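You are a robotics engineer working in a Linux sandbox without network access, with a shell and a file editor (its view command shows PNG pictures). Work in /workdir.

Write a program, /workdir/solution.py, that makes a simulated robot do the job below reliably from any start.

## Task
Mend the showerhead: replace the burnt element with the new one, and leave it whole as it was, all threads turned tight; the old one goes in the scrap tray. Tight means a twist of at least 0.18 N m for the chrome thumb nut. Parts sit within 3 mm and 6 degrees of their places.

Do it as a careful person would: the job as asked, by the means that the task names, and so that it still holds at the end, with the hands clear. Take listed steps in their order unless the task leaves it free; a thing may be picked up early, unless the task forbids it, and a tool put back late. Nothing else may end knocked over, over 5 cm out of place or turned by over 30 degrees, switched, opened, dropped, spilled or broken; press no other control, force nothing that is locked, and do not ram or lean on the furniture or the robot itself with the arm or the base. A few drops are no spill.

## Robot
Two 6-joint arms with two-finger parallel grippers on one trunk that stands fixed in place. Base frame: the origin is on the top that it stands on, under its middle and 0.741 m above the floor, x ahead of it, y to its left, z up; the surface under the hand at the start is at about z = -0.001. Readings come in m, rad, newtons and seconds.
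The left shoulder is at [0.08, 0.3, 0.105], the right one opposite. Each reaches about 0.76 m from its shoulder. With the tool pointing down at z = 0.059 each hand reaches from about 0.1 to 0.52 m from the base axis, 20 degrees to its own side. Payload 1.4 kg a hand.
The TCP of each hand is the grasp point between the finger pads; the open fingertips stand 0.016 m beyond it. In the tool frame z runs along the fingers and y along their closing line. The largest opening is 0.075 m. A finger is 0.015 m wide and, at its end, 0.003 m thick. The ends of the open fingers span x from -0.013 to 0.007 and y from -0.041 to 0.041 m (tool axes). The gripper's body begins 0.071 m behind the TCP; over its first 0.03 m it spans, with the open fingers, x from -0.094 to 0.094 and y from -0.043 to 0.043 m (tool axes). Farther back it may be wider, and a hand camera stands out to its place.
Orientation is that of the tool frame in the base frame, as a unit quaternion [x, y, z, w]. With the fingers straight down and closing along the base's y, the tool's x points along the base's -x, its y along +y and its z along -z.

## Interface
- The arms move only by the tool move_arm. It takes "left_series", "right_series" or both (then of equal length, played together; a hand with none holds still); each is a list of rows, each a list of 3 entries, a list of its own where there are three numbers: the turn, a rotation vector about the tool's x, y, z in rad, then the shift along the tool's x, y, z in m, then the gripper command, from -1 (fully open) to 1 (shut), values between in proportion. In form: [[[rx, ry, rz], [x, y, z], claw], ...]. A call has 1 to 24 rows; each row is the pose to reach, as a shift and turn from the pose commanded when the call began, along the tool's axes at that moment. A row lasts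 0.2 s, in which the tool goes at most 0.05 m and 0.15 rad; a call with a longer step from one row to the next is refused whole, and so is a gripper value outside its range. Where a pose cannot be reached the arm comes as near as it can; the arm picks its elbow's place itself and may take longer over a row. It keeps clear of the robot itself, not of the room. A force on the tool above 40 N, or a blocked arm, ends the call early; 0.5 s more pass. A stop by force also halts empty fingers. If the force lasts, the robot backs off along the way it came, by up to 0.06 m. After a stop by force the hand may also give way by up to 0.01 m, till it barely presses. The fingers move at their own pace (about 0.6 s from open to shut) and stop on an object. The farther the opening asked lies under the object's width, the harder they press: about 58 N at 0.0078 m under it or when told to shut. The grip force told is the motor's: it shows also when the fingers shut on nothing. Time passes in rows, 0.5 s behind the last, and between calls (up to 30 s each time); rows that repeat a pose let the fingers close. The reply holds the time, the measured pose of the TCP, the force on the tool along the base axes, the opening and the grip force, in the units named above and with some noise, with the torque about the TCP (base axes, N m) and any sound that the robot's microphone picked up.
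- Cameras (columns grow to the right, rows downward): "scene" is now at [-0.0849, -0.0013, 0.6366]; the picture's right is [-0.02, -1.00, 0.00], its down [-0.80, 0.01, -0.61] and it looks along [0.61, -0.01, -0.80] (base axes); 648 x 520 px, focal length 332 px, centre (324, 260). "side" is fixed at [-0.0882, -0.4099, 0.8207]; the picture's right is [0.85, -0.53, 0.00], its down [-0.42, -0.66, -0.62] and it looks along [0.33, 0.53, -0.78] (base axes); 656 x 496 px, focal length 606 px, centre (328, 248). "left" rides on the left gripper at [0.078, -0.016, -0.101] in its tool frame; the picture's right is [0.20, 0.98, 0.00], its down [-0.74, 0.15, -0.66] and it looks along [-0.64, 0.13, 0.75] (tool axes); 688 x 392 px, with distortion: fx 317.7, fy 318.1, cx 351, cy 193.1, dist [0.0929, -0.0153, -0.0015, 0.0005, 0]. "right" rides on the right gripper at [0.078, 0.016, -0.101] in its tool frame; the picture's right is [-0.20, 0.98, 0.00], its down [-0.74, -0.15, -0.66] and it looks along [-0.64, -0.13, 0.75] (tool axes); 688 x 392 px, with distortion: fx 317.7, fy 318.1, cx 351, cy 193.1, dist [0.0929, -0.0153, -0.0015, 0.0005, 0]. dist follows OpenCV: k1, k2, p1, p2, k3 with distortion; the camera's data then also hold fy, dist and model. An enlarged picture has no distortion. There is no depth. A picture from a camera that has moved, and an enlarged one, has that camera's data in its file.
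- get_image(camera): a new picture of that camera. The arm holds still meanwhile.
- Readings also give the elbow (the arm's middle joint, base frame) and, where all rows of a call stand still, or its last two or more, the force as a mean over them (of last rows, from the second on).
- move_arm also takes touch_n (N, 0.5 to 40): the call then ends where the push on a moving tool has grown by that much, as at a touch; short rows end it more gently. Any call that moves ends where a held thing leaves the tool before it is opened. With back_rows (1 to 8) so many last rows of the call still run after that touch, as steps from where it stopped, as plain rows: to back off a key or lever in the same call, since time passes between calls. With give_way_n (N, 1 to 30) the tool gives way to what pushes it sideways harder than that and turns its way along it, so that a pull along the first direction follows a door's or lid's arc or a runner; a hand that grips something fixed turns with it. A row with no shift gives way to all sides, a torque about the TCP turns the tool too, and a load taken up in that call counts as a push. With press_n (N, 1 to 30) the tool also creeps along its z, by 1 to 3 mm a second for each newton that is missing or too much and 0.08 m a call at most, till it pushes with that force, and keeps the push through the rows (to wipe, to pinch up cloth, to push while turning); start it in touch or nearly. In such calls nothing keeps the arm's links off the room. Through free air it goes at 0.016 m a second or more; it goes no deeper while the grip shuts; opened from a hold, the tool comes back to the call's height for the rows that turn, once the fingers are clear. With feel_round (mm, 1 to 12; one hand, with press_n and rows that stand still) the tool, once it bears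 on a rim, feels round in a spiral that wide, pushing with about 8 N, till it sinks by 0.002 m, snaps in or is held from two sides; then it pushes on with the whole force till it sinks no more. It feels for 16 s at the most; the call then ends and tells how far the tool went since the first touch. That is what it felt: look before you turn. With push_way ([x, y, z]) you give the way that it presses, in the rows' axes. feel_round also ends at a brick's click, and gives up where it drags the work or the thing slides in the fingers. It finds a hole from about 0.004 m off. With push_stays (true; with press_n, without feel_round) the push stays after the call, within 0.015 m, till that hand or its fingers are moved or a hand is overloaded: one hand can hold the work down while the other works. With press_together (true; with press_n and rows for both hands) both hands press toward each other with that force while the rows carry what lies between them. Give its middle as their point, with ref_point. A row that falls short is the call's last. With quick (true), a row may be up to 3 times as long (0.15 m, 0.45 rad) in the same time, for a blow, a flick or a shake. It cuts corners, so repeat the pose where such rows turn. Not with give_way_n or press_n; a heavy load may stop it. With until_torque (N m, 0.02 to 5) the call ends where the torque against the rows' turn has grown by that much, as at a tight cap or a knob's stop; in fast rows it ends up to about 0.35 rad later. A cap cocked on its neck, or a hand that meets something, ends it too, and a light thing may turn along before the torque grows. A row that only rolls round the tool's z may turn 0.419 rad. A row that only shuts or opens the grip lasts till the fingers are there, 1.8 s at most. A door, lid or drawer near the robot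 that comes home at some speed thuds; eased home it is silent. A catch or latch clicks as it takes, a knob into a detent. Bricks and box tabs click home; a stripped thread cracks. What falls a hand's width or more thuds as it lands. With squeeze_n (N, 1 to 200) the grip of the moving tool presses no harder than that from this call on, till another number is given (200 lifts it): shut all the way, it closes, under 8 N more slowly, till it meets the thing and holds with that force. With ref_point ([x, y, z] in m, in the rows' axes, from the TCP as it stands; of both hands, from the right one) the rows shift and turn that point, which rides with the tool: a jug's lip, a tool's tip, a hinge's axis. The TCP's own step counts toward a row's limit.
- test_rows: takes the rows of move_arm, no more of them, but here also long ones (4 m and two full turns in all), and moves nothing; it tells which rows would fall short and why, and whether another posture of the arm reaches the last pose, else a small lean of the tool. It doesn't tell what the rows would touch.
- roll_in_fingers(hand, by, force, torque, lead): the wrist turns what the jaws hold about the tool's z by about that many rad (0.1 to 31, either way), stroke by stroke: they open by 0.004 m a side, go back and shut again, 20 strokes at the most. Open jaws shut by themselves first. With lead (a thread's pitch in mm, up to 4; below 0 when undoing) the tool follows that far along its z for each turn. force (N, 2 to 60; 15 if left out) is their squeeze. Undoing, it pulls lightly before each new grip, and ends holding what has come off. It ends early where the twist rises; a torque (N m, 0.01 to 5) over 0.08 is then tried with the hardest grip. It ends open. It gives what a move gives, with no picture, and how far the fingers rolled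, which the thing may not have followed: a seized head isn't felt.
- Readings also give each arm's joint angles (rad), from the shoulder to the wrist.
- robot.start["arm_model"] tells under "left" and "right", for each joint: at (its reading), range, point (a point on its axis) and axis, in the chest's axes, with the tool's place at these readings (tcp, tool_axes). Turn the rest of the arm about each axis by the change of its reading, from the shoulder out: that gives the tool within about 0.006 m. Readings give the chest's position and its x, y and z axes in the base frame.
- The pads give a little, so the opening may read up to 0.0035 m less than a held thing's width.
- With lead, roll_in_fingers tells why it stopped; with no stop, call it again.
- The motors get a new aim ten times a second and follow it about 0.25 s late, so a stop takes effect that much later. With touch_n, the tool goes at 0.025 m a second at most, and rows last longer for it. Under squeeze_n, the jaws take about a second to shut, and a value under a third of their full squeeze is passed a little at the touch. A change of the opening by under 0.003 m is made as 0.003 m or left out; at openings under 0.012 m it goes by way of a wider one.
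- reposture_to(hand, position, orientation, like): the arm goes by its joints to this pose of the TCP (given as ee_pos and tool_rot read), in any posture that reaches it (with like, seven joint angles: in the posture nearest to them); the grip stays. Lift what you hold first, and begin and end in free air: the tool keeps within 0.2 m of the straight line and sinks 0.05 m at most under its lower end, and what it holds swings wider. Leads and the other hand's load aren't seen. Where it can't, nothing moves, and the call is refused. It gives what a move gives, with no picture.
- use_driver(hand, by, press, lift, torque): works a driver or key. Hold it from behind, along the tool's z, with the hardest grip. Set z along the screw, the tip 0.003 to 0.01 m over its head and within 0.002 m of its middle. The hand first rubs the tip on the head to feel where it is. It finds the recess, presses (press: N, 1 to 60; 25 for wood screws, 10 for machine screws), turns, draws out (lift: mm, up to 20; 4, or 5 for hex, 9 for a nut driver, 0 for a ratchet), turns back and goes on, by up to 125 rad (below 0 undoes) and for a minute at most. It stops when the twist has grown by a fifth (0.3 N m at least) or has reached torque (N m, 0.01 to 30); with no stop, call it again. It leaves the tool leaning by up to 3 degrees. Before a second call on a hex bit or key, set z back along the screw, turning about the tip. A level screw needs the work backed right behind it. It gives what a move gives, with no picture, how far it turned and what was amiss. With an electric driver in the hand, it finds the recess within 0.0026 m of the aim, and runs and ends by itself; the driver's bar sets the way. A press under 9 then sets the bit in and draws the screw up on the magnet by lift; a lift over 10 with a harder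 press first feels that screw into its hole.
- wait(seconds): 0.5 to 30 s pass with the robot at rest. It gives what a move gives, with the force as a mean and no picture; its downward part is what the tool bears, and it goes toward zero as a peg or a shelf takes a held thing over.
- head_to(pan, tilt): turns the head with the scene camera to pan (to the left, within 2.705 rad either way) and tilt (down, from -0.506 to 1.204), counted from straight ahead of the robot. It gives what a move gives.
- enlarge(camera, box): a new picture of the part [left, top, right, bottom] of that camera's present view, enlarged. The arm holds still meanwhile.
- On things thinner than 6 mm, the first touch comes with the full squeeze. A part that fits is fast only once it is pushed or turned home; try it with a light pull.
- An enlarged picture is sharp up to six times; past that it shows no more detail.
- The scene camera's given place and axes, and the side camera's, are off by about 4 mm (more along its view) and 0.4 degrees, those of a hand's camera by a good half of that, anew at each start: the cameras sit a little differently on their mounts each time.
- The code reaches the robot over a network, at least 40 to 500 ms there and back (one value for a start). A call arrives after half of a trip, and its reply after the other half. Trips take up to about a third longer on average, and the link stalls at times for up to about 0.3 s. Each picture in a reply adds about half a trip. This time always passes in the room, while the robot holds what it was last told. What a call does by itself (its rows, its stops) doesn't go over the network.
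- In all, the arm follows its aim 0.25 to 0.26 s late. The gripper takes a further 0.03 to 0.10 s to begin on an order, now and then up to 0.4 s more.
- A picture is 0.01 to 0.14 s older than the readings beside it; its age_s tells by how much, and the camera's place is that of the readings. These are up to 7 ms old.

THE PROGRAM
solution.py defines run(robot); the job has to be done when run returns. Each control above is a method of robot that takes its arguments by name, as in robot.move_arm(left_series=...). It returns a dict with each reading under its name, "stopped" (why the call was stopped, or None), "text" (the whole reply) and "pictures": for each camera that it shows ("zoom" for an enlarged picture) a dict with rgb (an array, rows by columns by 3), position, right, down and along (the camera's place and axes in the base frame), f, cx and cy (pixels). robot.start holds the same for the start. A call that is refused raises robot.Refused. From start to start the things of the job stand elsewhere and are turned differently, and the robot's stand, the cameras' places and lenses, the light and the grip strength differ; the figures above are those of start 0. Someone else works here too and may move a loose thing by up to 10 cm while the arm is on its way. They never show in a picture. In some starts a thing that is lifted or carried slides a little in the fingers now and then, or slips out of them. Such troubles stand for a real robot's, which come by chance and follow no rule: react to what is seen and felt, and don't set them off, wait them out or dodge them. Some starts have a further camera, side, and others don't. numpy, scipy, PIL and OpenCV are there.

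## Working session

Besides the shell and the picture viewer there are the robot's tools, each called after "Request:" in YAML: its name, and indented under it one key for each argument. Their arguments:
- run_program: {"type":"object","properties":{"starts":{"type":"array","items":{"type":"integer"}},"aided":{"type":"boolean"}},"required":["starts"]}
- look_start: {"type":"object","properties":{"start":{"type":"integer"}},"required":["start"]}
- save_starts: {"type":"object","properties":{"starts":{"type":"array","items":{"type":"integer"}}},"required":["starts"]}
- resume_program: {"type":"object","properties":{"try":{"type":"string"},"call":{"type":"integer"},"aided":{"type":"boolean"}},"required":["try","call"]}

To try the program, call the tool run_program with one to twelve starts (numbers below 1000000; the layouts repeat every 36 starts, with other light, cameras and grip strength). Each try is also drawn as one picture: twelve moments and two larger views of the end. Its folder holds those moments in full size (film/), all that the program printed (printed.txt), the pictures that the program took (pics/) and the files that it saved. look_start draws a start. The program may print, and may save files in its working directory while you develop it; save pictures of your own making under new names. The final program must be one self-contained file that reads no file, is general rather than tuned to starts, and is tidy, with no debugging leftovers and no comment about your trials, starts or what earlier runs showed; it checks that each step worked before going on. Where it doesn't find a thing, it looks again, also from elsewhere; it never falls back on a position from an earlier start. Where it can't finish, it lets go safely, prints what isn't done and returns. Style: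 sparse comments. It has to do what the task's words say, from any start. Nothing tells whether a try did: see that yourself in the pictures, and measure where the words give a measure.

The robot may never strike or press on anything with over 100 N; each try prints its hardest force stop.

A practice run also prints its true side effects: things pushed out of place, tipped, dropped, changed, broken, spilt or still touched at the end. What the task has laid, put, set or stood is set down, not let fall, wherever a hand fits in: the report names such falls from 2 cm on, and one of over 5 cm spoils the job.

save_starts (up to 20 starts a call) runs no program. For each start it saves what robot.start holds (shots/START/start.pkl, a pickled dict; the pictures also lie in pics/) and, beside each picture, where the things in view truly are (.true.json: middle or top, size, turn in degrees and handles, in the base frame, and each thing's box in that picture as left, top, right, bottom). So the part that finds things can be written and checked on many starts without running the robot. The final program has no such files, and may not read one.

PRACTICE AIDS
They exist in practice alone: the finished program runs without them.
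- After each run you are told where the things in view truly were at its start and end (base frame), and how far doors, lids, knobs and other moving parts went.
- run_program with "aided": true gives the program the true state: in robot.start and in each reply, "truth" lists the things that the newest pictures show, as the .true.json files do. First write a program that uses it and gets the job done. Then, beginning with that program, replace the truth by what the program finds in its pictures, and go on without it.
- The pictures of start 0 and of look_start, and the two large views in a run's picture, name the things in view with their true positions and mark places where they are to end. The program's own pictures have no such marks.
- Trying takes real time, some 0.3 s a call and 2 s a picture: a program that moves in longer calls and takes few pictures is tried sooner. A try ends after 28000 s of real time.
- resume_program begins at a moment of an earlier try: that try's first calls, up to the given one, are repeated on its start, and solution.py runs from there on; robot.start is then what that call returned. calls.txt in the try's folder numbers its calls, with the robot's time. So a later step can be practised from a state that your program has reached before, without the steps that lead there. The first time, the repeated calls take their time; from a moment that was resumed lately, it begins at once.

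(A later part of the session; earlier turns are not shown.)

```bash
cd /workdir && cat dev/job.py | sed -n 1,520p
```

```text
class Job:
    """The right hand steadies the head by its pipe and takes the scrap away; the left hand does the rest."""

    def __init__(self, robot):
        self.link = Link(robot)
        self.troubles = (Trouble, robot.Refused, ValueError)
        self.arms = self.left, self.right = Arm(self.link, 'left'), Arm(self.link, 'right')
        self.cameras = []
        self.foot, self.axis, self.yaw, self.table = None, UP, None, 0.0
        self.stack = [OLD, CHAMBER, PLATE, NUT]
        self.lies = {}
        self.stance = {}
        self.fast, self.dropped = {NUT, OLD}, set()
        self.steadied = False
        self.home, self.twist = None, 0.0

    # Moving about

    def clear_height(self, arm):
        return self.table + STUD_TIP + 14 * MM + max(arm.part.grip if arm.part else 0, 16 * MM)

    def rise(self, arm):
        p = arm.aim()[0]
        if p[2] < self.clear_height(arm) - 3 * MM:
            arm.move(np.r_[p[:2], self.clear_height(arm)], pace=(12 if arm.part else 20) * MM, free=False)

    def travel(self, arm, p, R):
        """Go over the things on the table, with the hand drawn in for a wide swing."""
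        self.rise(arm)
        above = np.r_[p[:2], max(p[2], self.clear_height(arm))]
        wide = abs(arm.heading(p) - arm.heading(arm.aim()[0])) > 0.3
        corners = [(arm.base + arm.SWING * level(arm.heading(end)) + end[2] * UP, S)
                   for end, S in (arm.aim(), (above, R)) if wide and apart(end, arm.base) > arm.SWING and end[0] > 0.3]
        arm.follow(arm.route(corners + [(above, R)], (22 if arm.part else 30) * MM))
        if above[2] > p[2]:
            arm.move(p, R, 15 * MM)

    def park(self, arm):
        heading = np.sign(arm.base[1])
        pose = arm.base + 0.27 * level(heading) + 0.18 * UP, hand_axes(heading, 0.5)
        if np.linalg.norm(arm.aim()[0] - pose[0]) > 0.04:
            self.travel(arm, *pose)
            arm.reposture(*pose)

    def obstacles(self, part):
        things = [(at, other.shape) for other, at in self.lies.items() if other is not part]
        return things + [(self.foot + out * level(self.yaw), POST) for out in (0.07, 0.085, 0.1)] + [
            (self.foot, head_shape(self.stack))]

    def approach(self, arm, part, foot):
        """Hand orientation for gripping an upright part at foot without touching the others, or None."""
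        things, grip = self.obstacles(part), foot + part.grip * UP
        for offset in sorted(np.arange(-8, 9) * 0.2, key=abs):
            R = hand_axes(arm.heading(foot) + offset, self.stance[arm][1])
            hull = arm.hull(grip, R, part.opening)
            if (all(shape.gap(hull - at) > 14 * MM for at, shape in things)
                    and arm.can_visit((grip + 50 * MM * UP, R), (grip, R))):
                return R
        return None

    # Finding things

    def scan(self, shape, near, least, upright=True):
        """Places where the shape seems to be, nearest first, by the fixed cameras and then by the hands'."""
        tiles = [np.array([x, y, self.table]) for x in (0.17, 0.3, 0.43) for y in np.arange(-0.39, 0.6, 0.13)]
        tiles = [np.r_[near[:2], self.table]] + sorted(tiles, key=lambda tile: apart(tile, near))
        for camera in self.cameras + [None]:
            told = []
            for tile in tiles if camera is self.cameras[0] else tiles[:8]:
                eye = camera or self.lookout(tile)
                if not eye:
                    continue
                view = eye.look(tile + shape.height / 2 * UP, 0.085 + 1.3 * shape.radius)
                fits = [view.resting(shape, tile, UP, 0.08, 8 * MM)] if upright else view.fallen(shape, tile, 0.08)
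                for foot, axis, score in fits:
                    spot = shape.spot(foot, axis)
                    if score > least and apart(spot, tile) < 0.11 and all(apart(spot, old) > 0.025 for old in told):
                        told.append(spot)
                        yield spot

    def lookout(self, point):
        """Turn a hand's camera toward the point. Returns that arm, or None."""
        arm = self.left if point[1] > -0.1 or self.steadied else self.right
        heading = np.clip(arm.heading(point), -1, 1)
        pose = arm.base + 0.2 * level(heading) + max(0.16, self.clear_height(arm)) * UP, hand_axes(heading, 0.07)
        if not arm.can_visit(pose):
            return None
        self.travel(arm, *pose)
        return arm

    def locate_head(self):
        """Find the head and its pipe from afar."""
        shape = head_shape(self.stack)
        near = (self.left.base + self.right.base) / 2 + [0.24, 0, 0] if self.foot is None else self.foot
        for guess in self.scan(shape, near, 0.42):
            for camera in self.cameras:
                view = camera.look(guess + 0.05 * UP, 0.125)
                foot, score = view.standing(shape, guess, 20 * MM, 8 * MM)
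                yaw, sure = pipe_yaw(view, foot)
                note('head', foot * 1000, round(score, 2), np.degrees(yaw).round(1), round(sure, 2), tr('body'))
                if score > 0.42 and sure > 0.4:
                    if self.home:
                        foot = view.on_level(view.pixels(foot), self.table)
                    self.foot, self.axis, self.yaw = foot, UP, yaw
                    return
        raise Trouble('the showerhead was not found')

    def survey(self, arm):
        """Plans of the table with the parts tray and the scrap tray, by the fixed cameras and then by the arm's."""
        for camera in self.cameras + [None]:
            eye = camera or self.lookout(0.8 * arm.base + 0.24 * level(0))
            if eye:
                plan = Plan(eye.look(self.foot, 1.0), self.table)
                yield plan, (plan.tray(PARTS_TRAY, -1), plan.tray(SCRAP_TRAY, 1))

    def viewpoints(self, arm):
        """Poses from which the hand's camera sees the head from different sides."""
        views = ((0.01, 0.19, 0.245, 0.49), (0.5, 0.21, 0.15, 0.8), (0.45, 0.14, 0.21, 0.4), (-0.4, 0.15, 0.21, 0.45),
                 (0.01, 0.125, 0.22, 0.3))
        for offset, distance, height, tilt in views:
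            for farther, wider in itertools.product((0, 0.3, 0.6), np.arange(0, 1.3, 0.2)):
                heading = arm.heading(self.foot) + np.sign(arm.base[1]) * (offset + np.sign(offset) * wider)
                R = hand_axes(heading, tilt + wider / 4 + 0.4 * farther)
                eye = self.foot - distance * (1 + wider / 3 + farther) * level(heading) + height * UP
                p = eye - R @ (arm.eye - arm.PAD)
                if arm.can_visit((p, R)):
                    yield p, R
                    break

    def calibrate(self):
        """Fit both arms' joint offsets and sag to their cameras' views of the head."""
        shape, middle, seen = head_shape(self.stack), 70 * MM, []
        prior = np.r_[np.tile([0.03, 0.02, 0.02, 0.05, 0.05, 0.05, 0.002, 0.01], 2), [4 * MM] * 3]

        def misfit(x):
            self.left.error, self.right.error, shift = np.split(x * prior, [8, 16])
            rows = [x]
            for arm, q, centre, axis in seen:
                spin, offset = arm.correction(q)
                miss = spin @ centre + offset - self.foot - middle * UP - shift
                rows += [miss / (0.7 * MM), (spin @ axis)[:2] / 0.005]
            return np.concatenate(rows)

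        best = np.zeros(19)
        misfit(best)
        for arm in self.arms:
            count = 0
            for pose in self.viewpoints(arm):
                arm.move(*pose)
                picture, q = arm.picture(self.foot + 0.06 * UP, 0.075), arm.joints()
                spin, shift = arm.correction(q)
                play = 20 * MM if count else 50 * MM
                foot, axis, score = View(picture, spin, shift).search(shape, self.foot, UP, play, 0.08,
                                                                      np.arange(-2, 3) * play / 4)
                note(arm.side, 'cal', ((foot - self.foot) * 1000).round(1), np.degrees(axis[:2]).round(1), round(score, 2))
                if score > 0.42:
                    seen.append((arm, q, (foot + middle * axis - shift) @ spin, axis @ spin))
                    best, count = least_squares(misfit, best).x, count + 1
                    misfit(best)
            self.park(arm)
            if count < 3:
                raise Trouble(f'the {arm.side} camera did not find the showerhead')
        note('cal', (best * prior * 1000).round(1), abs(misfit(best)[19:]).max())
        before = self.foot
        self.locate_head()
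        if apart(before, self.foot) > 3 * MM:
            raise Trouble('the showerhead moved')
        for camera in self.cameras:
            foot, score = camera.look(self.foot + 0.05 * UP, 0.125).standing(shape, self.foot, 25 * MM, 8 * MM)
            if score > 0.42:
                camera.shift += before + (best * prior)[16:] - foot
        self.foot = before + (best * prior)[16:]
        self.table = self.foot[2]

    def get_ready(self):
        self.link.call('head_to', pan=0.0, tilt=1.0)
        for arm in self.arms:
            if not self.cameras:
                arm.reposture(arm.base + [0.3, 0, 0.17], hand_axes(0, 0.4))
            arm.fingers(arm.OPEN)
            self.park(arm)
            if not arm.find_mount():
                self.lookout(arm.base + level(0))
                arm.find_mount()
                self.park(arm)
        pictures = self.link.robot.start['pictures']
        self.cameras = [Camera(self.link, name) for name in ('scene', 'side') if name in pictures]
        self.locate_head()
        self.calibrate()
        self.home = self.foot, self.yaw

    def inspect(self, arm, finely=False):
        """Measure the head closely. Returns how far its top part stands above its seat, or None if it is missing."""
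        heading, tilt = self.stance[arm]
        R, shape = hand_axes(heading, tilt), head_shape(self.stack)
        for attempt in range(3):
            top = np.r_[self.foot[:2], self.clear_height(arm)]
            places = [top - back * level(heading) for back in np.arange(0.2 * tilt - 0.04 + 0.015 * attempt, 0, -0.01)]
            place = next((p for p in places if arm.suits(p, R)), top)
            self.travel(arm, place, R)
            if finely:
                arm.sidle(place, R)
            view = arm.look(self.foot + 0.075 * UP, 0.065)
            foot, axis, score = view.search(shape, self.foot, UP, 15 * MM, 0.03, np.arange(-8, 9, 4) * MM)
            keep('inspect', view)
            if score > 0.35:
                break
            note('inspect failed', score)
            if attempt == 0 and not self.steadied and not self.dropped:
                self.park(arm)
                with contextlib.suppress(Trouble):
                    self.locate_head()
        else:
            return None
        self.foot, self.axis = foot, axis
        if not self.stack:
            note('inspect', (foot * 1000).round(1), np.degrees(axis[:2]).round(1), round(score, 2))
            return 0.0
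        part = self.stack[-1]
        fits = [view.fit(part.shape, foot + (part.seat + h * MM) * axis, axis, 0.6 * MM, 0.01, 4) for h in range(8)]
        at, _, sure = best_first(fits)[0]
        half = part.shape.height / 2
        ray = at + half * axis - view.eye
        height = np.linalg.lstsq(np.c_[axis, ray], view.eye - foot, rcond=None)[0][0] - half - part.seat
        note('inspect', (foot * 1000).round(1), np.degrees(axis[:2]).round(1), round(score, 2), part.name, round(height * 1000, 1), round(sure, 2), tr(part.name))
        if finely and part is PLATE:
            middle = foot + NUT.seat * axis + STUD.height / 2 * UP
            stud, _, score = view.search(STUD, foot + NUT.seat * axis, axis, 3 * MM, 0.01)
            if score > 0.45:
                self.foot = foot + view.on_level(view.pixels(stud + STUD.height / 2 * UP), middle[2]) - middle
        return height if sure > (0.25 if part is NUT else 0.37) else None

    def on_stud(self, arm, part):
        """Check a part that was last known at the head; one that is not on the stud is noted as lying nearby."""
        if arm.part is part or apart(self.lies.get(part, self.foot), self.foot) > 0.07:
            return False
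        below = [other for other in self.stack if other is not part]
        last = self.lies.pop(part, np.r_[self.foot[:2], self.table])
        self.stack = below + [part]
        if self.inspect(arm) is None:
            self.stack, self.lies[part] = below, last
            self.dropped.add(part)
            return False
        self.dropped.discard(part)
        return True

    def guesses(self, arm, part):
        """Where the part was last known, then its look-alikes; far ones with no table round them are prints."""
        last = self.lies[part]
        if apart(last, self.foot) > 0.07:
            yield last
        self.unsteady()
        if part in self.dropped and apart(last, self.foot) < 0.12:
            yield self.foot + RIM * UP
        self.park(arm)
        plan, trays = next(self.survey(arm))
        room, points = plan.room(trays)
        for spot in self.scan(part.shape, last, 0.38, part not in self.dropped):
            ring = abs(apart(points, spot) - part.shape.radius - 0.02) < 0.015
            note('guess', spot * 1000, np.sum(room[ring] > 0) / max(ring.sum(), 1), tr(part.name))
            if ((spot[0] < 0.35 or np.sum(room[ring] > 0) > 0.35 * ring.sum())
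                    and all(apart(spot, at) > shape.radius for at, shape in self.obstacles(part))):
                yield spot
                self.park(arm)

    def sight(self, arm, part, spot, play):
        view = arm.look(spot + part.shape.height / 2 * UP, part.shape.radius + 30 * MM)
        keep('find', view)
        note('find', *((np.round(f * 1000, 1), np.round((f - spot) * 1000, 1), round(s, 2)) for f, s in [view.standing(part.shape, spot, play, 5 * MM)]), tr(part.name))
        return view.standing(part.shape, spot, play, 5 * MM)

    def find_standing(self, arm, part, guess):
        R, above = self.approach(arm, part, guess), guess + (part.grip + 50 * MM) * UP
        if R is None:
            return None
        tilts = np.arccos(-R[2, 2]) - np.arange(0.14, 0.7, 0.07)
        self.travel(arm, above, next((S for S in turn(np.outer(tilts, R[:, 1])) @ R if arm.can_visit((above, S))), R))
        foot, score = self.sight(arm, part, guess, 30 * MM)
        return (foot, UP) if score > 0.35 else None

    def look_round(self, arm, shape, spot):
        """Views of a spot from two sides."""
        height = max(self.clear_height(arm) - spot[2], 0.11)
        arm.fingers(arm.OPEN)
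        for side in (-1, 1):
            for offset, tilt in itertools.product((0.25, 0.6, 1.0, 1.4), (0.2, 0.35, 0.5)):
                R = hand_axes(arm.heading(spot) + side * offset, tilt)
                stalk, ray = R @ (arm.eye - arm.PAD), R @ arm.CLEAR_SIGHT
                p = spot - stalk + ray * (height + stalk[2]) / ray[2]
                if arm.can_visit((p, R)):
                    self.travel(arm, p, R)
                    yield arm.look(spot + shape.height / 2 * UP, shape.radius + 70 * MM)
                    break

    def find_fallen(self, arm, part, guess):
        """The foot and axis of a part in any attitude on which two views agree, or None."""
        shape, fits = part.shape, [(None, 0.0)]
        others = [(at, other.shape.radius) for other, at in self.lies.items() if other is not part]
        searches = [(View.fallen, 0.31, self.stands(guess, UP)), (View.tumbled, 0.43, part in self.dropped)]
        for first, second in itertools.permutations(self.look_round(arm, shape, guess)):
            keep('fallen', first)
            for search, least, applies in searches:
                for foot, axis, score in search(first, shape, guess, 50 * MM) if applies else ():
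                    if score > least and all(apart(shape.spot(foot, axis), at) > radius for at, radius in others):
                        confirmed = second.support(shape, *second.search(shape, foot, axis, 3 * MM, 0.03)[:2])
                        fits.append(((foot, axis), min(score, confirmed) - least))
        note('fallen', guess * 1000, [((f[0] * 1000).round(), f[1].round(2), round(s, 2)) for f, s in best_first(fits[1:])[:1]], tr(part.name))
        return best_first(fits)[0][0]

    def stands(self, foot, axis):
        return axis[2] > 0.99 and foot[2] < self.table + 20 * MM

    def find(self, arm, part):
        """Look closely at a loose part. Returns its foot and axis."""
        for guess in self.guesses(arm, part):
            found = part not in self.dropped and self.find_standing(arm, part, guess)
            if not found:
                found = self.find_fallen(arm, part, guess)
                if found and self.stands(*found):
                    found = self.find_standing(arm, part, found[0]) or found
            if found:
                self.lies[part] = part.shape.spot(*found)
                return found
        if part in self.dropped:
            raise Trouble(f'the {part.name} was not found')
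        self.dropped.add(part)
        return self.find(arm, part)

    def free_spot(self, part, margin=30 * MM):
        """A bare, flat place for the part that leaves room for those still to come off."""
        arm = self.left
        self.park(arm)
        for plan, trays in self.survey(arm):
            room, points = plan.room(trays)
            reach, side = apart(points, arm.base), points[..., 1] - self.foot[1]
            room = np.minimum(room, apart(points, self.foot) - 0.085)
            room[(reach < 0.24) | (reach > 0.43) | (side < 0.05) | (points[..., 0] < 0.22)] = 0
            for other, at in self.lies.items():
                if other is not part:
                    room = np.minimum(room, apart(points, at) - max(other.shape.radius, other.opening / 2) - 5 * MM)
            for other in (PLATE, CHAMBER, part):
                if other is part or other in self.stack and NEW not in self.stack:
                    size = max(other.shape.radius, other.opening / 2)
                    merit = np.minimum(room - size, margin) - 0.08 * abs(reach - 0.3) - 0.02 * side
                    if other is part:
                        break
                    room = np.minimum(room, apart(points, points.reshape(-1, 3)[merit.argmax()]) - size - 5 * MM)
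            for _ in range(5):
                best = np.unravel_index(merit.argmax(), merit.shape)
                R = self.approach(arm, part, points[best]) if room[best] > size + 5 * MM else None
                note('spot', points[best], room[best] - size)
                if R is not None:
                    return points[best], R
                merit[apart(points, points[best]) < 0.04] = -1
        raise Trouble(f'there is no room to lay the {part.name}')

    # Handling parts

    def grasp(self, arm, part, foot, R):
        arm.fingers(part.opening)
        arm.move(foot + (part.shape.height + 20 * MM) * UP, R, 15 * MM)
        arm.trim(3 * MM)
        if part in self.lies:
            found, score = self.sight(arm, part, foot, 12 * MM)
            if score < 0.27 or apart(found, foot) > 10 * MM:
                raise Trouble(f'the {part.name} is no longer where it was seen')
        arm.move(foot + part.grip * UP, R, 6 * MM)
        self.pinch(arm, part)

    def pinch(self, arm, part, tolerance=1.2 * MM):
        if np.linalg.norm(arm.pose()[0] - arm.aim()[0]) > 11 * MM:
            raise Trouble(f'the fingers are hindered at the {part.name}')
        arm.trim(tolerance, tries=6)
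        arm.fingers(0, part.squeeze)
        note('pinch', st(arm), tr(part.name))
        if not arm.grips(part.width):
            raise Trouble(f'the fingers missed the {part.name}')

    def lift(self, arm, part):
        arm.part, arm.burden = part, part.weight
        self.lies.pop(part, None)
        if part in self.stack:
            self.stack.remove(part)
        self.rise(arm)
        if apart(arm.aim()[0], self.foot) < 20 * MM:
            arm.trim(2.5 * MM, tries=4)
        note('lift', st(arm), tr(part.name))
        if not arm.grips(part.width):
            raise Trouble(f'the {part.name} slipped out')

    def let_go(self, arm, opening):
        """Ease off before opening, so that the hand does not spring."""
        if np.linalg.norm(arm.pose()[0] - arm.aim()[0]) > 3.5 * MM or abs(arm.burden) > 1:
            arm.goal, arm.burden = arm.joints(), 0.0
            arm.play([arm.goal + arm.drag(arm.goal).mean(0)] * 2)
        arm.part, arm.burden = None, 0.0
        arm.fingers(opening)

    def lay(self, arm, spot, R, offset=None):
        """Lower the held part till the surface bears it. The offset leads from its spot to the grip."""
        part = arm.part
        offset = part.grip * UP if offset is None else offset
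        grip = spot + offset
        self.travel(arm, grip + 20 * MM * UP, R)
        if not arm.trim(3 * MM, tries=4) and arm.pose()[0][2] > grip[2] + 27 * MM:
            raise Trouble(f'something lies where the {part.name} was to go')
        for height in np.arange(12, -30, -4) * MM:
            before = arm.pose()[0][2]
            held_up = arm.move(grip + height * UP, R, 2 * MM, free=False)
            note('  down', round(height * 1000), round(held_up * 1000, 1), tr(part.name))
            if held_up > 5 * MM and before - arm.pose()[0][2] < 1.5 * MM:
                break
        else:
            raise Trouble(f'nothing bears the {part.name}')
        self.lies[part] = arm.pose()[0] - offset
        self.let_go(arm, part.opening)
        self.rise(arm)
        note('laid', (self.lies[part] * 1000).round(1), tr(part.name))

    def regrips(self, arm, part, foot, axis, spot):
        """Ways to grip a fallen part and to set it down nearer to upright: cost, pose to take it, pose to leave it."""
        things, lean = self.obstacles(part), np.arccos(axis[2])
        holds = list(itertools.product([part.grip] if lean < 1 else part.waists, (0, 4 * MM)))

        def cost(p, R, ground):
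            hull = arm.hull(p, R, part.opening)
            gap = min(hull[:, 2].min() - ground + 7 * MM, *(shape.gap(hull - at) for at, shape in things))
            away = wrap(np.arctan2(-R[0, 1], R[1, 1]) - arm.heading(p))
            return 0.1 * away ** 2 + abs(R[2, 1]) - 60 * min(gap, 10 * MM) if gap > 3 * MM else np.inf

        for heading, tilt, hold in itertools.product(np.arange(-1.9, 2, 0.19), np.arange(-0.7, 0.9, 0.1), holds):
            height, short = hold
            R = hand_axes(arm.heading(foot) + heading, tilt)
            skew = np.arcsin(R[:, 1] @ axis)
            R = turn(skew * unit(np.cross(axis, R[:, 1]))) @ R
            take = foot + height * axis - short * R[:, 2], R
            first = cost(*take, part.shape.spot(foot, axis)[2]) if abs(skew) < 0.15 else np.inf
            if first == np.inf:
                continue
            pivot = unit(np.cross(axis, UP)) if lean < 2.7 else take[1][:, 1]
            angles = [*(lean - np.arange(0, min(lean, 0.7), 0.16)), 0] if lean < 2 else [-1.45, -1.3, 0, 1.3, 1.45]
            for angle, away in itertools.product(angles, np.arange(-1.5, 1.6, 0.5)):
                spin = turn((arm.heading(spot) + away - arm.heading(foot) - heading) * UP) @ turn(angle * pivot)
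                after, R = spin @ axis, spin @ take[1]
                p = spot - part.shape.spot(-height * after, after) - short * R[:, 2]
                gain = abs(angle) + 0.5 * (after[2] < 0.5) * after @ level(arm.heading(spot))
                yield first + cost(p, R, spot[2]) + 0.12 * holds.index(hold) - gain, take, (p, R)

    def set_up(self, arm, part, foot, axis):
        """Move a part that cannot be gripped as it lies to a free place, turning it toward upright."""
        spot = (self.scrap_spot() if part is OLD else self.free_spot(part, 70 * MM))[0]
        suits = functools.cache(lambda *pose: arm.suits(np.array(pose[:3]), np.reshape(pose[3:], (3, 3))))
        for cost, *poses in sorted(self.regrips(arm, part, foot, axis, spot), key=lambda way: way[0]):
            if (cost < np.inf and all(suits(*p, *R.flat) for p, R in poses)
                    and all(arm.can_visit((p + 45 * MM * UP, R), (p, R)) for p, R in poses)):
                break
        else:
            raise Trouble(f'the fallen {part.name} cannot be gripped')
        (grip, R), (leave, S) = poses
        note('regrip', round(cost, 2), grip * 1000, R[:, 1].round(2), R[:, 2].round(2), S[:, 1].round(2), S[:, 2].round(2), (S @ R.T @ axis).round(2))
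        arm.fingers(part.opening)
        self.travel(arm, grip + 45 * MM * UP, R)
        arm.trim(2 * MM)
        view = arm.look(grip, part.shape.radius + 30 * MM)
        seen, _, score = view.search(part.shape, foot, axis, 8 * MM, 0.02)
        keep('regrip', view)
        note('refined', (seen - foot) * 1000, score)
        arm.move(view.on_level(view.pixels(grip + seen - foot), grip[2]) if score > 0.3 else grip, R, 6 * MM)
        self.pinch(arm, part)
        self.lift(arm, part)
        self.lay(arm, spot, S, leave - spot)

    def bear(self, force):
        """Pull up or push down with the left hand, while the right one holds the head against a pull."""
        series = {}
        for arm, burden in ((self.left, force), (self.right, min(4 - force, 0))):
            for arm.burden in np.linspace(burden, arm.burden, 3):
                lead = arm.goal + arm.drag(arm.goal).mean(0)
                if arm.unhindered([lead]):
                    break
            poses = between(arm.sent, arm.chain(lead)[:2], 1, np.pi, 2 if force else 8)
            series[arm] = poses + poses[-1:]
        self.link.move(series)

    def comes_away(self, part):
        """Try the gripped part with a light pull; a fast one is eased back."""
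        arm = self.left
        arm.burden = part.weight
        aim, start = arm.aim()[0], arm.pose()[0][2]
        for lift in (6 * MM, 14 * MM):
            short = -arm.move(np.r_[aim[:2], start + lift], pace=3 * MM, free=False)
            note('  tug', lift, round(short * 1000, 1))
            if short > 2 * MM + 0.25 * lift:
                arm.burden = 0.0
                arm.move(aim, pace=6 * MM, free=False)
                return False
        return True

    # Steadying the head

    def pipe_poses(self, yaw):
        R = hand_axes(yaw + np.pi, np.pi / 4)
        grip = np.r_[self.foot[:2], self.table + PIPE_HEIGHT + MM] + 85 * MM * level(yaw)
        return (grip + 20 * MM * level(yaw) + 45 * MM * UP, R), (grip, R)

    def choose_stance(self):
        """Choose how the hands stand at the head. Returns the pipe's direction that this needs, or None."""
        def cost(option):
            yaw, tilt, skew, burden = option
            return abs(wrap(yaw - self.yaw)) + 3 * max(wrap(yaw + 1.45), 0) + 0.8 * tilt + skew + 0.1 * burden

        @functools.cache
        def holds(yaw, burden):
            return all(self.right.can_visit(*self.pipe_poses(yaw + off), burdens=[burden]) for off in (-0.07, 0.07))

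        yaws = np.r_[np.arange(-2.6, -1.1, 0.08), np.clip(self.yaw, -2.6, -1.1)]
        options = itertools.product(yaws, (0.35, 0.44, 0.52, 0.6), (0, 0.15, 0.3, 0.45), (-22, -12))
        for yaw, tilt, skew, burden in sorted(options, key=cost):
```

```bash
cd /workdir && cat dev/job.py | sed -n 520,1010p
```

```text
        for yaw, tilt, skew, burden in sorted(options, key=cost):
            heading = yaw + np.pi / 2 - skew
            poses = [(self.foot + height * UP, hand_axes(heading, tilt)) for height in (0.182, 0.07)]
            if (all(self.left.suits(*pose) for pose in poses) and holds(yaw, burden)
                    and np.ptp(self.sweep(heading, tilt)) > 1.1 and self.left.can_visit(*poses, burdens=(-28, 24))):
                self.stance[self.left] = heading, tilt
                break
        else:
            return None
        heading = self.right.heading(self.foot)
        tilts = [t for t in (0.3, 0.4, 0.5) if self.right.suits(self.foot + 0.165 * UP, hand_axes(heading, t))]
        self.stance[self.right] = heading, min(tilts, default=0.6)
        note('stance', np.degrees([self.yaw, yaw, skew, *self.stance[self.left], *self.sweep(*self.stance[self.left]), *self.stance[self.right]]).round())
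        return yaw

    def sweep(self, heading, tilt):
        """The lowest and highest heading between which the left hand can turn the nut."""
        arm, ends = self.left, []
        nearer = self.foot + 0.11 * UP + 10 * MM * level(self.yaw)
        for offsets in (-np.arange(0.1, 1.55, 0.1), np.arange(0.1, 0.45, 0.1)):
            end = heading
            for offset in offsets:
                if not all(arm.suits(self.foot + h * UP, hand_axes(heading + offset, tilt)) for h in (0.11, 0.135)):
                    break
                end = heading + offset
            while (self.steadied and abs(end - heading) > 0.25
                   and not arm.unhindered(arm.route([(nearer, hand_axes(h, tilt)) for h in (heading, end)]))):
                end -= 0.15 * np.sign(offset)
            ends.append(end)
        return ends

    def stand_back(self):
        for arm in self.arms:
            self.park(arm)
        self.locate_head()

    def grasp_head(self, arm, R):
        if self.inspect(arm) is None:
            raise Trouble('the thumb nut cannot be made out on the head')
        self.grasp(arm, NUT, self.foot + NUT.seat * self.axis, R)

    def turn_head(self, yaw, tolerance):
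        """Turn the closed head on the table by its nut."""
        arm = self.left
        for _ in range(6):
            change = wrap(yaw - self.yaw)
            if abs(change) < tolerance:
                return
            heading, tilt = self.stance[arm]
            low, high = self.sweep(heading, tilt)
            change = np.clip(change, low - high, high - low)
            start = (low + high - change) / 2
            self.grasp_head(arm, hand_axes(start, tilt))
            arm.move(arm.aim()[0], hand_axes(start + change, tilt), free=False)
            note('turned', st(arm), tr('nut', 'body'))
            self.let_go(arm, NUT.opening)
            self.stand_back()
        raise Trouble('the showerhead does not turn')

    def carry_head(self, spot):
        """Lift the closed head a little by its nut and set it down at the spot."""
        grips = [np.r_[at[:2], self.table + NUT.seat + NUT.grip] for at in (self.foot, spot)]
        for tilt, offset, arm in itertools.product((0.25, 0.4, 0.55), (0, 0.5, -0.5, 1, -1), self.arms):
            heading = arm.heading(sum(grips) / 2) + offset
            R = hand_axes(heading, tilt)
            if all(arm.can_visit((grip + 30 * MM * UP, R), (grip, R)) for grip in grips):
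                break
        else:
            raise Trouble('the showerhead is out of reach')
        self.stance[arm] = heading, tilt
        note('carry', arm.side, tilt, offset, self.foot, spot)
        self.grasp_head(arm, R)
        arm.burden = HEAD_WEIGHT
        for grip in (arm.aim()[0], grips[1]):
            arm.move(grip + 12 * MM * UP, pace=6 * MM, free=False)
            note('  carried', st(arm), tr('nut', 'body'))
        arm.move(grips[1] - 6 * MM * UP, pace=2 * MM, free=False)
        note('  down', st(arm), tr('nut', 'body'))
        self.let_go(arm, NUT.opening)
        note('  let go', st(arm), tr('nut', 'body'))
        self.stand_back()
        if apart(self.foot, spot) > 15 * MM:
            raise Trouble('the showerhead did not come along')

    def handy_spot(self):
        """A bare place for the head and its pipe, nearer to the middle between the arms."""
        plan, trays = next(self.survey(self.left))
        room, points = plan.room(trays, vacated=apart(plan.points, self.foot) < 0.13)
        way = apart(points, self.foot)
        cost = abs(points - (self.left.base + self.right.base) / 2 - [0.2, 0.03, 0]) @ [3, 1, 0] + 0.3 * way
        cost[(room < 0.08) | (way > 0.13) | (points[..., 2] > self.table)] = np.inf
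        for yaw in (self.yaw, -np.pi / 2):
            cells = np.round(-0.1 * level(yaw)[:2] / plan.CELL).astype(int)
            cost[np.roll(room, cells, (0, 1)) < 20 * MM] += 0.1
        if cost.min() == np.inf:
            raise Trouble('there is no room to bring the showerhead within reach')
        return points.reshape(-1, 3)[cost.argmin()]

    def bring_within_reach(self):
        self.stand_back()
        if apart(self.foot, self.left.base) > 0.5 or self.choose_stance() is None:
            self.carry_head(self.handy_spot())
        if apart(self.foot, self.home[0]) > 30 * MM:
            self.calibrate()

    def present_pipe(self):
        self.stand_back()
        yaw = self.choose_stance()
        if yaw is None:
            raise Trouble('the showerhead is out of reach')
        self.turn_head(yaw, 0.07)

    def steady(self):
        arm = self.right
        if self.steadied:
            return
        self.stand_back()
        above, grip = self.pipe_poses(self.yaw)
        arm.fingers(56 * MM)
        self.travel(arm, *above)
        arm.move(*grip, 8 * MM)
        note('pipe', st(arm))
        if np.linalg.norm(arm.pose()[0] - grip[0]) > 11 * MM:
            raise Trouble('the fingers are hindered at the pipe')
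        arm.trim(1.5 * MM)
        arm.fingers(0, HARDEST)
        note('pipe', st(arm), tr('body'))
        if not arm.grips(PIPE_WIDTH):
            raise Trouble('the fingers missed the pipe')
        self.steadied = True

    def unsteady(self):
        if self.steadied:
            self.park(self.left)
            self.steadied = False
            self.let_go(self.right, 56 * MM)
            self.right.move(self.right.aim()[0] + 20 * MM * level(self.yaw) + 45 * MM * UP, pace=12 * MM)
            self.park(self.right)

    # The nut

    def stroke(self, height, start, end):
        """Grip the nut, which stands this far above its seat, and give the hand's pose for the end of the turn."""
        arm, tilt = self.left, self.stance[self.left][1]
        foot = self.foot + (NUT.seat + np.clip(height, 0, 6 * MM)) * self.axis
        grip = foot + NUT.grip * UP
        if arm.width == 0:
            self.let_go(arm, NUT.opening)
            arm.move(grip, hand_axes(start, tilt))
            self.pinch(arm, NUT, 2 * MM)
        else:
            self.grasp(arm, NUT, foot, hand_axes(start, tilt))
        return grip + (end - start) * LEAD * UP, hand_axes(end, tilt)

    def nut_height(self):
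        if self.left.width == 0:
            self.let_go(self.left, NUT.opening)
        height = self.inspect(self.left)
        if height is None:
            raise Trouble('the thumb nut cannot be made out on the head')
        return height

    def unscrew(self):
        low, high = self.sweep(*self.stance[self.left])
        for _ in range(8):
            height = self.nut_height()
            for count in range(1, 8):
                self.left.move(*self.stroke(height, low, high), free=False)
                note('  un', st(self.left), tr('nut', 'body'))
                height += (high - low) * LEAD
                if (count == 7 or height > 5.5 * MM) and self.comes_away(NUT):
                    return self.lift(self.left, NUT)
        raise Trouble('the thumb nut does not come off')

    def tighten(self, end):
        """Turn in small steps till the nut is tight or the fingers slip. Returns the greatest lasting twist."""
        arm, readings, twists = self.left, [0.0, 0.0], []
        for pose in between(arm.aim(), end, 1, 0.08):
            arm.move(*pose, free=False)
            readings.append(arm.read('torque')[2])
            twists.append(np.mean(readings[-3:]))
            note('  tw', readings[-1], np.degrees(turn_between(pose[1], arm.pose()[1])[2]).round(1), arm.read('grip_width') * 1000, (TRUTH['chrome thumb nut']['yaw'] - TRUTH['shower head body']['yaw']) % 360 if TRUTH else '')
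            if twists[-1] > 0.33 or sum(twist > 0.16 for twist in twists) > 8:
                break
        return max(twists)

    def screw_down(self):
        arm = self.left
        low, high = self.sweep(*self.stance[arm])
        for _ in range(8):
            height = self.nut_height()
            for _ in range(7):
                end = self.stroke(height, high, low)
                try:
                    arm.move(*end, free=False, until_torque=0.12)
                    height -= (high - low) * LEAD
                    snug = arm.read('torque')[2] > 0.15 or height < -1 * MM
                except Stopped:
                    snug = True
                note('  on', st(self.left), tr('nut', 'body'))
                if snug:
                    height = self.nut_height()
                    self.twist = self.tighten(self.stroke(height, high, low))
                    if self.twist > 1.25 * TIGHT:
                        if height > 2 * MM:
                            raise Trouble('the thumb nut binds before it is down')
                        return
        raise Trouble('the thumb nut does not tighten')

    # The steps

    def find_new_element(self):
        near = next((trays[0][0] for _, trays in self.survey(self.left) if trays[0]), self.foot)
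        self.park(self.left)
        for foot in self.scan(NEW.shape, near, 0.45):
            self.lies[NEW] = foot
            note('new', foot * 1000, tr('new'))
            return
        raise Trouble('the new element was not found')

    def pull_free(self, part):
        """Draw the part out of its push fit, and leave it loose on its seat."""
        arm = self.left
        self.grasp_on_stud(arm, part)
        arm.fingers(0, HARDEST)
        start, self.link.heard = arm.pose()[0], ''
        for force in range(4, 38, 2):
            self.bear(force)
            note('  pull', force, st(arm), tr(part.name, 'body'))
            if 'pop' in self.link.heard or arm.pose()[0][2] > start[2] + 20 * MM:
                arm.goal = arm.reach(start + 8 * MM * UP, arm.aim()[1], arm.goal)
                self.bear(0)
                return self.let_go(arm, part.opening)
        self.bear(0)
        raise Trouble(f'the {part.name} does not come out')

    def grasp_on_stud(self, arm, part):
        grip = self.foot + (part.seat + part.grip) * self.axis
        self.grasp(arm, part, grip - part.grip * UP, hand_axes(*self.stance[arm]))

    def make_ready(self, arm, part):
        """Find a loose part and, if need be, set it upright. Returns its foot and how to turn the hand to it."""
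        for _ in range(6):
            foot, axis = self.find(arm, part)
            R = self.approach(arm, part, foot) if self.stands(foot, axis) else None
            if R is not None:
                self.dropped.discard(part)
                return foot, R
            self.dropped.add(part)
            self.set_up(arm, part, foot, axis)
        raise Trouble(f'the {part.name} cannot be set upright')

    def fetch(self, arm, part):
        if not arm.part:
            self.grasp(arm, part, *self.make_ready(arm, part))
            self.lift(arm, part)

    def lift_off(self, arm, part):
        """Lift a part off the stud, unless the body comes up with it."""
        self.grasp_on_stud(arm, part)
        start = arm.aim()[0]
        arm.move(start + 25 * MM * UP, pace=6 * MM, free=False)
        foot, _, score = arm.look(self.foot + 0.06 * UP, 0.065).search(head_shape([]), self.foot, UP, 25 * MM, 0.1)
        note('stayed', (foot - self.foot) * 1000, score)
        if score > 0.3 and foot[2] > self.foot[2] + 8 * MM:
            arm.move(start, pace=6 * MM, free=False)
            self.fast.add(part)
            raise Trouble(f'the {part.name} sits fast')
        self.lift(arm, part)

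    def take_up(self, arm, part):
        """Get a part of the head into the hand."""
        if part in self.fast:
            self.steady()
            if self.on_stud(self.left, part):
                self.unscrew() if part is NUT else self.pull_free(part)
            self.fast.remove(part)
        if not arm.part:
            self.unsteady()
            if self.on_stud(arm, part):
                self.lift_off(arm, part)
        self.fetch(arm, part)

    def take_off(self, part):
        spot = self.free_spot(part)
        self.take_up(self.left, part)
        self.lay(self.left, *spot)

    def scrap_tray(self):
        self.park(self.right)
        for _, (_, tray) in self.survey(self.right):
            if tray:
                return tray
        raise Trouble('the scrap tray was not found')

    def scrap_spot(self):
        """A place in the scrap tray, clear of where the right hand's camera comes while it holds the pipe."""
        arm = self.right
        middle, yaw, _ = self.scrap_tray()
        grip, R = self.pipe_poses(self.yaw)[1]
        eye = grip + R @ (arm.eye - arm.PAD) + 10 * MM * level(self.yaw)
        spots = [middle + turn(yaw * UP) @ [x, y, TRAY_FLOOR]
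                 for x in np.arange(-4, 5) * 0.01 for y in (-0.015, 0, 0.015)]
        spots.sort(key=lambda spot: apart(spot, middle) - 5 * min(apart(spot, eye), 0.065)
                   - 2 * min(apart(spot, arm.base), 0.22))
        for spot in spots:
            R = self.approach(arm, OLD, spot)
            if R is not None:
                return spot, R
        raise Trouble('the scrap tray is out of reach')

    def scrap_element(self):
        self.take_up(self.right, OLD)
        spot, R = self.scrap_spot()
        self.lay(self.right, spot, R)
        middle, yaw, size = self.scrap_tray()
        foot, score = self.cameras[0].look(spot, 0.08).standing(OLD.shape, spot, 0.04, 5 * MM)
        note('scrap', spot, foot, score, Plan.beyond(foot - middle, size, yaw), tr('burnt', 'scrap'))
        if Plan.beyond((foot if score > 0.38 else self.lies[OLD]) - middle, size, yaw) > -OLD.shape.radius:
            raise Trouble('the burnt element is not in the scrap tray')

    def aligner(self, part):
        """Measure the held part. Returns the hand's pose as a function of where the part's foot is to be."""
        arm = self.left
        p, R = arm.pose()
        upright = R @ hand_axes(0, self.stance[arm][1])[2]
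        foot = p - part.grip * upright
        view = arm.look(foot + part.shape.height / 2 * upright, 1.35 * max(part.shape.radius, 22 * MM))
        keep('held', view)
        fits = [view.search(part.shape, p - part.grip * axis, axis, 6 * MM, 0.05, np.arange(-4, 5, 2) * MM)
                for axis in turn(np.outer([0, -0.15, 0.15], R[:, 1])) @ upright]
        found, axis, score = best_first(fits)[0]
        note('held', ((found + part.grip * axis - p) @ R * 1000).round(1), np.degrees(np.cross(upright, axis) @ R).round(1), round(score, 2), tr(part.name))
        if score < 0.25:
            found, axis = foot, upright
        spin = hand_axes(*self.stance[arm]) @ R.T
        spin = turn(np.cross(spin @ axis, self.axis)) @ spin

        def pose(height, shift=0.0, angle=0.0):
            whole = turn(angle * self.axis) @ spin
            return self.foot + height * self.axis + shift + whole @ (p - found), whole @ R

        return pose

    def thread_on(self, part):
        """Bring the held part's hole over the stud and peck round it till the part sinks."""
        arm, entry = self.left, STUD_TIP - part.hole
        heading = self.stance[arm][0]
        ring = [3 * MM * level(heading + angle) for angle in np.radians([0, 180, 60, 240, 120, 300])]
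        self.travel(arm, np.r_[self.foot[:2], self.clear_height(arm)], hand_axes(*self.stance[arm]))
        for shift in [0 * UP] * 2 + ring + [1.7 * turn(UP / 2) @ shift for shift in ring]:
            pose = self.aligner(part)
            arm.sidle(*pose(entry + 4 * MM, shift), drop=5 * MM)
            arm.trim(0.7 * MM, (part.hole - part.grip) * UP)
            held_up = arm.move(*pose(entry - 8 * MM, shift), 2 * MM, free=False)
            note('peck', shift * 1000, st(arm), tr(part.name))
            if part is not NUT and held_up < 6.5 * MM:
                held_up = arm.move(*pose(entry - 14 * MM, shift), 2 * MM, free=False) - 3 * MM
            if held_up < 5.5 * MM:
                return lambda height, angle=0.0: pose(height, shift, angle)
            arm.move(*pose(entry + 9 * MM, shift), 5 * MM, free=False)
        self.lay(arm, *self.free_spot(part))
        self.dropped.add(part)
        raise Trouble(f'the {part.name} does not go onto the stud')

    def start_nut(self):
        arm = self.left
        heading, tilt = self.stance[arm]
        for _ in range(5):
            pose = self.thread_on(NUT)
            angles = np.linspace(0, self.sweep(heading, tilt)[0] - heading, 15)[1:]
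            arm.follow(arm.route([pose(STUD_TIP - 8 * MM, angle) for angle in angles]), free=False)
            note('start', st(arm), tr('nut'))
            if not self.comes_away(NUT):
                return
        raise Trouble('the thumb nut does not take the thread')

    def press_home(self):
        arm = self.left
        arm.goal = arm.joints()
        arm.fingers(0, HARDEST)
        for force in range(8, 38, 3):
            if 'snap' in self.link.heard:
                break
            self.bear(-force)
            note('  press', force, st(arm), tr('new'))
        self.bear(0)
        if 'snap' not in self.link.heard and self.comes_away(NEW):
            arm.move(arm.aim()[0] - 12 * MM * UP, free=False)
            raise Trouble('the new element does not snap home')

    def put_on(self, part):
        arm = self.left
        if part is NUT:
            self.steady()
        self.link.heard = ''
        if not self.on_stud(arm, part):
            if not arm.part and part in self.dropped:
                self.make_ready(arm, part)
            if not arm.part and self.inspect(arm, finely=True) is None:
                raise Trouble('the showerhead cannot be made out')
            self.fetch(arm, part)
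            if part is NUT:
                self.steady()
                self.start_nut()
            else:
                pose = self.thread_on(part)
                arm.move(*pose(part.seat + 10 * MM), 5 * MM, free=False)
                arm.move(*pose(part.seat - 5 * MM), 3 * MM, free=False)
                note('seat', st(arm), tr(part.name))
            arm.part = None
            self.stack.append(part)
        elif part is NEW:
            self.grasp_on_stud(arm, part)
        if part is NEW:
            self.press_home()
        if part is NUT:
            self.screw_down()
        self.let_go(arm, part.opening)
        height = self.inspect(arm)
        if height is None or height > 2.7 * MM:
            raise Trouble(f'the {part.name} does not sit in its place')

    def turn_back(self):
        self.unsteady()
        self.stand_back()
        self.turn_head(self.home[1], 0.17)

    def put_back(self):
        self.stand_back()
        if apart(self.foot, self.home[0]) > 30 * MM:
            self.carry_head(self.home[0])

    def recover(self):
        """Take stock after a mishap and free the hands that hold nothing."""
        if self.right.burden < 0:
            self.right.burden = 0.0
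            self.right.play([self.right.goal + self.right.drag(self.right.goal).mean(0)] * 2)
        self.steadied = self.steadied and self.right.grips(PIPE_WIDTH)
        for arm in self.arms:
            part = arm.part
            if part and arm.grips(part.width) or arm is self.right and self.steadied:
                continue
            if part:
                self.dropped.add(part)
                self.lies[part] = np.r_[arm.pose()[0][:2], self.table + TRAY_FLOOR / 2]
            self.let_go(arm, min(max(arm.width, arm.read('grip_width') + 20 * MM), arm.OPEN))
            self.rise(arm)

    def persist(self, step, *arguments):
        seen = []
        for tries_left in range(5, -1, -1):
            try:
                if seen:
                    self.recover()
                return step(*arguments)
            except self.troubles as trouble:
                note('TROUBLE', NCALL[0], step.__name__, repr(trouble), tr(''))
                seen.append(str(trouble))
                if not tries_left or seen.count(seen[-1]) > 1 and 'not found' in seen[-1]:
                    raise

    def unload(self, arm):
        if arm.part:
            try:
                spot = self.scrap_spot() if arm.part is OLD else self.free_spot(arm.part)
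            except self.troubles:
                spot = np.r_[arm.aim()[0][:2], self.table], arm.aim()[1]
            self.lay(arm, *spot)

    def give_up(self):
        """Set down what is held and take the hands away."""
        for action, *arguments in ([self.recover], [self.unload, self.left], [self.unload, self.right], [self.unsteady],
                                   [self.park, self.left], [self.park, self.right]):
            with contextlib.suppress(*self.troubles):
                action(*arguments)

    def steps(self):
        return [('finding the showerhead', self.get_ready),
                ('finding the new element', self.find_new_element),
                ('bringing the showerhead within reach', self.bring_within_reach),
                ('turning the pipe to hand', self.present_pipe),
                *[(f'taking off the {part.name}', self.take_off, part) for part in (NUT, PLATE, CHAMBER)],
                ('scrapping the burnt element', self.scrap_element),
                *[(f'fitting the {part.name}', self.put_on, part) for part in (NEW, CHAMBER, PLATE, NUT)],
                ('turning the showerhead back', self.turn_back),
                ('putting the showerhead back', self.put_back)]
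```

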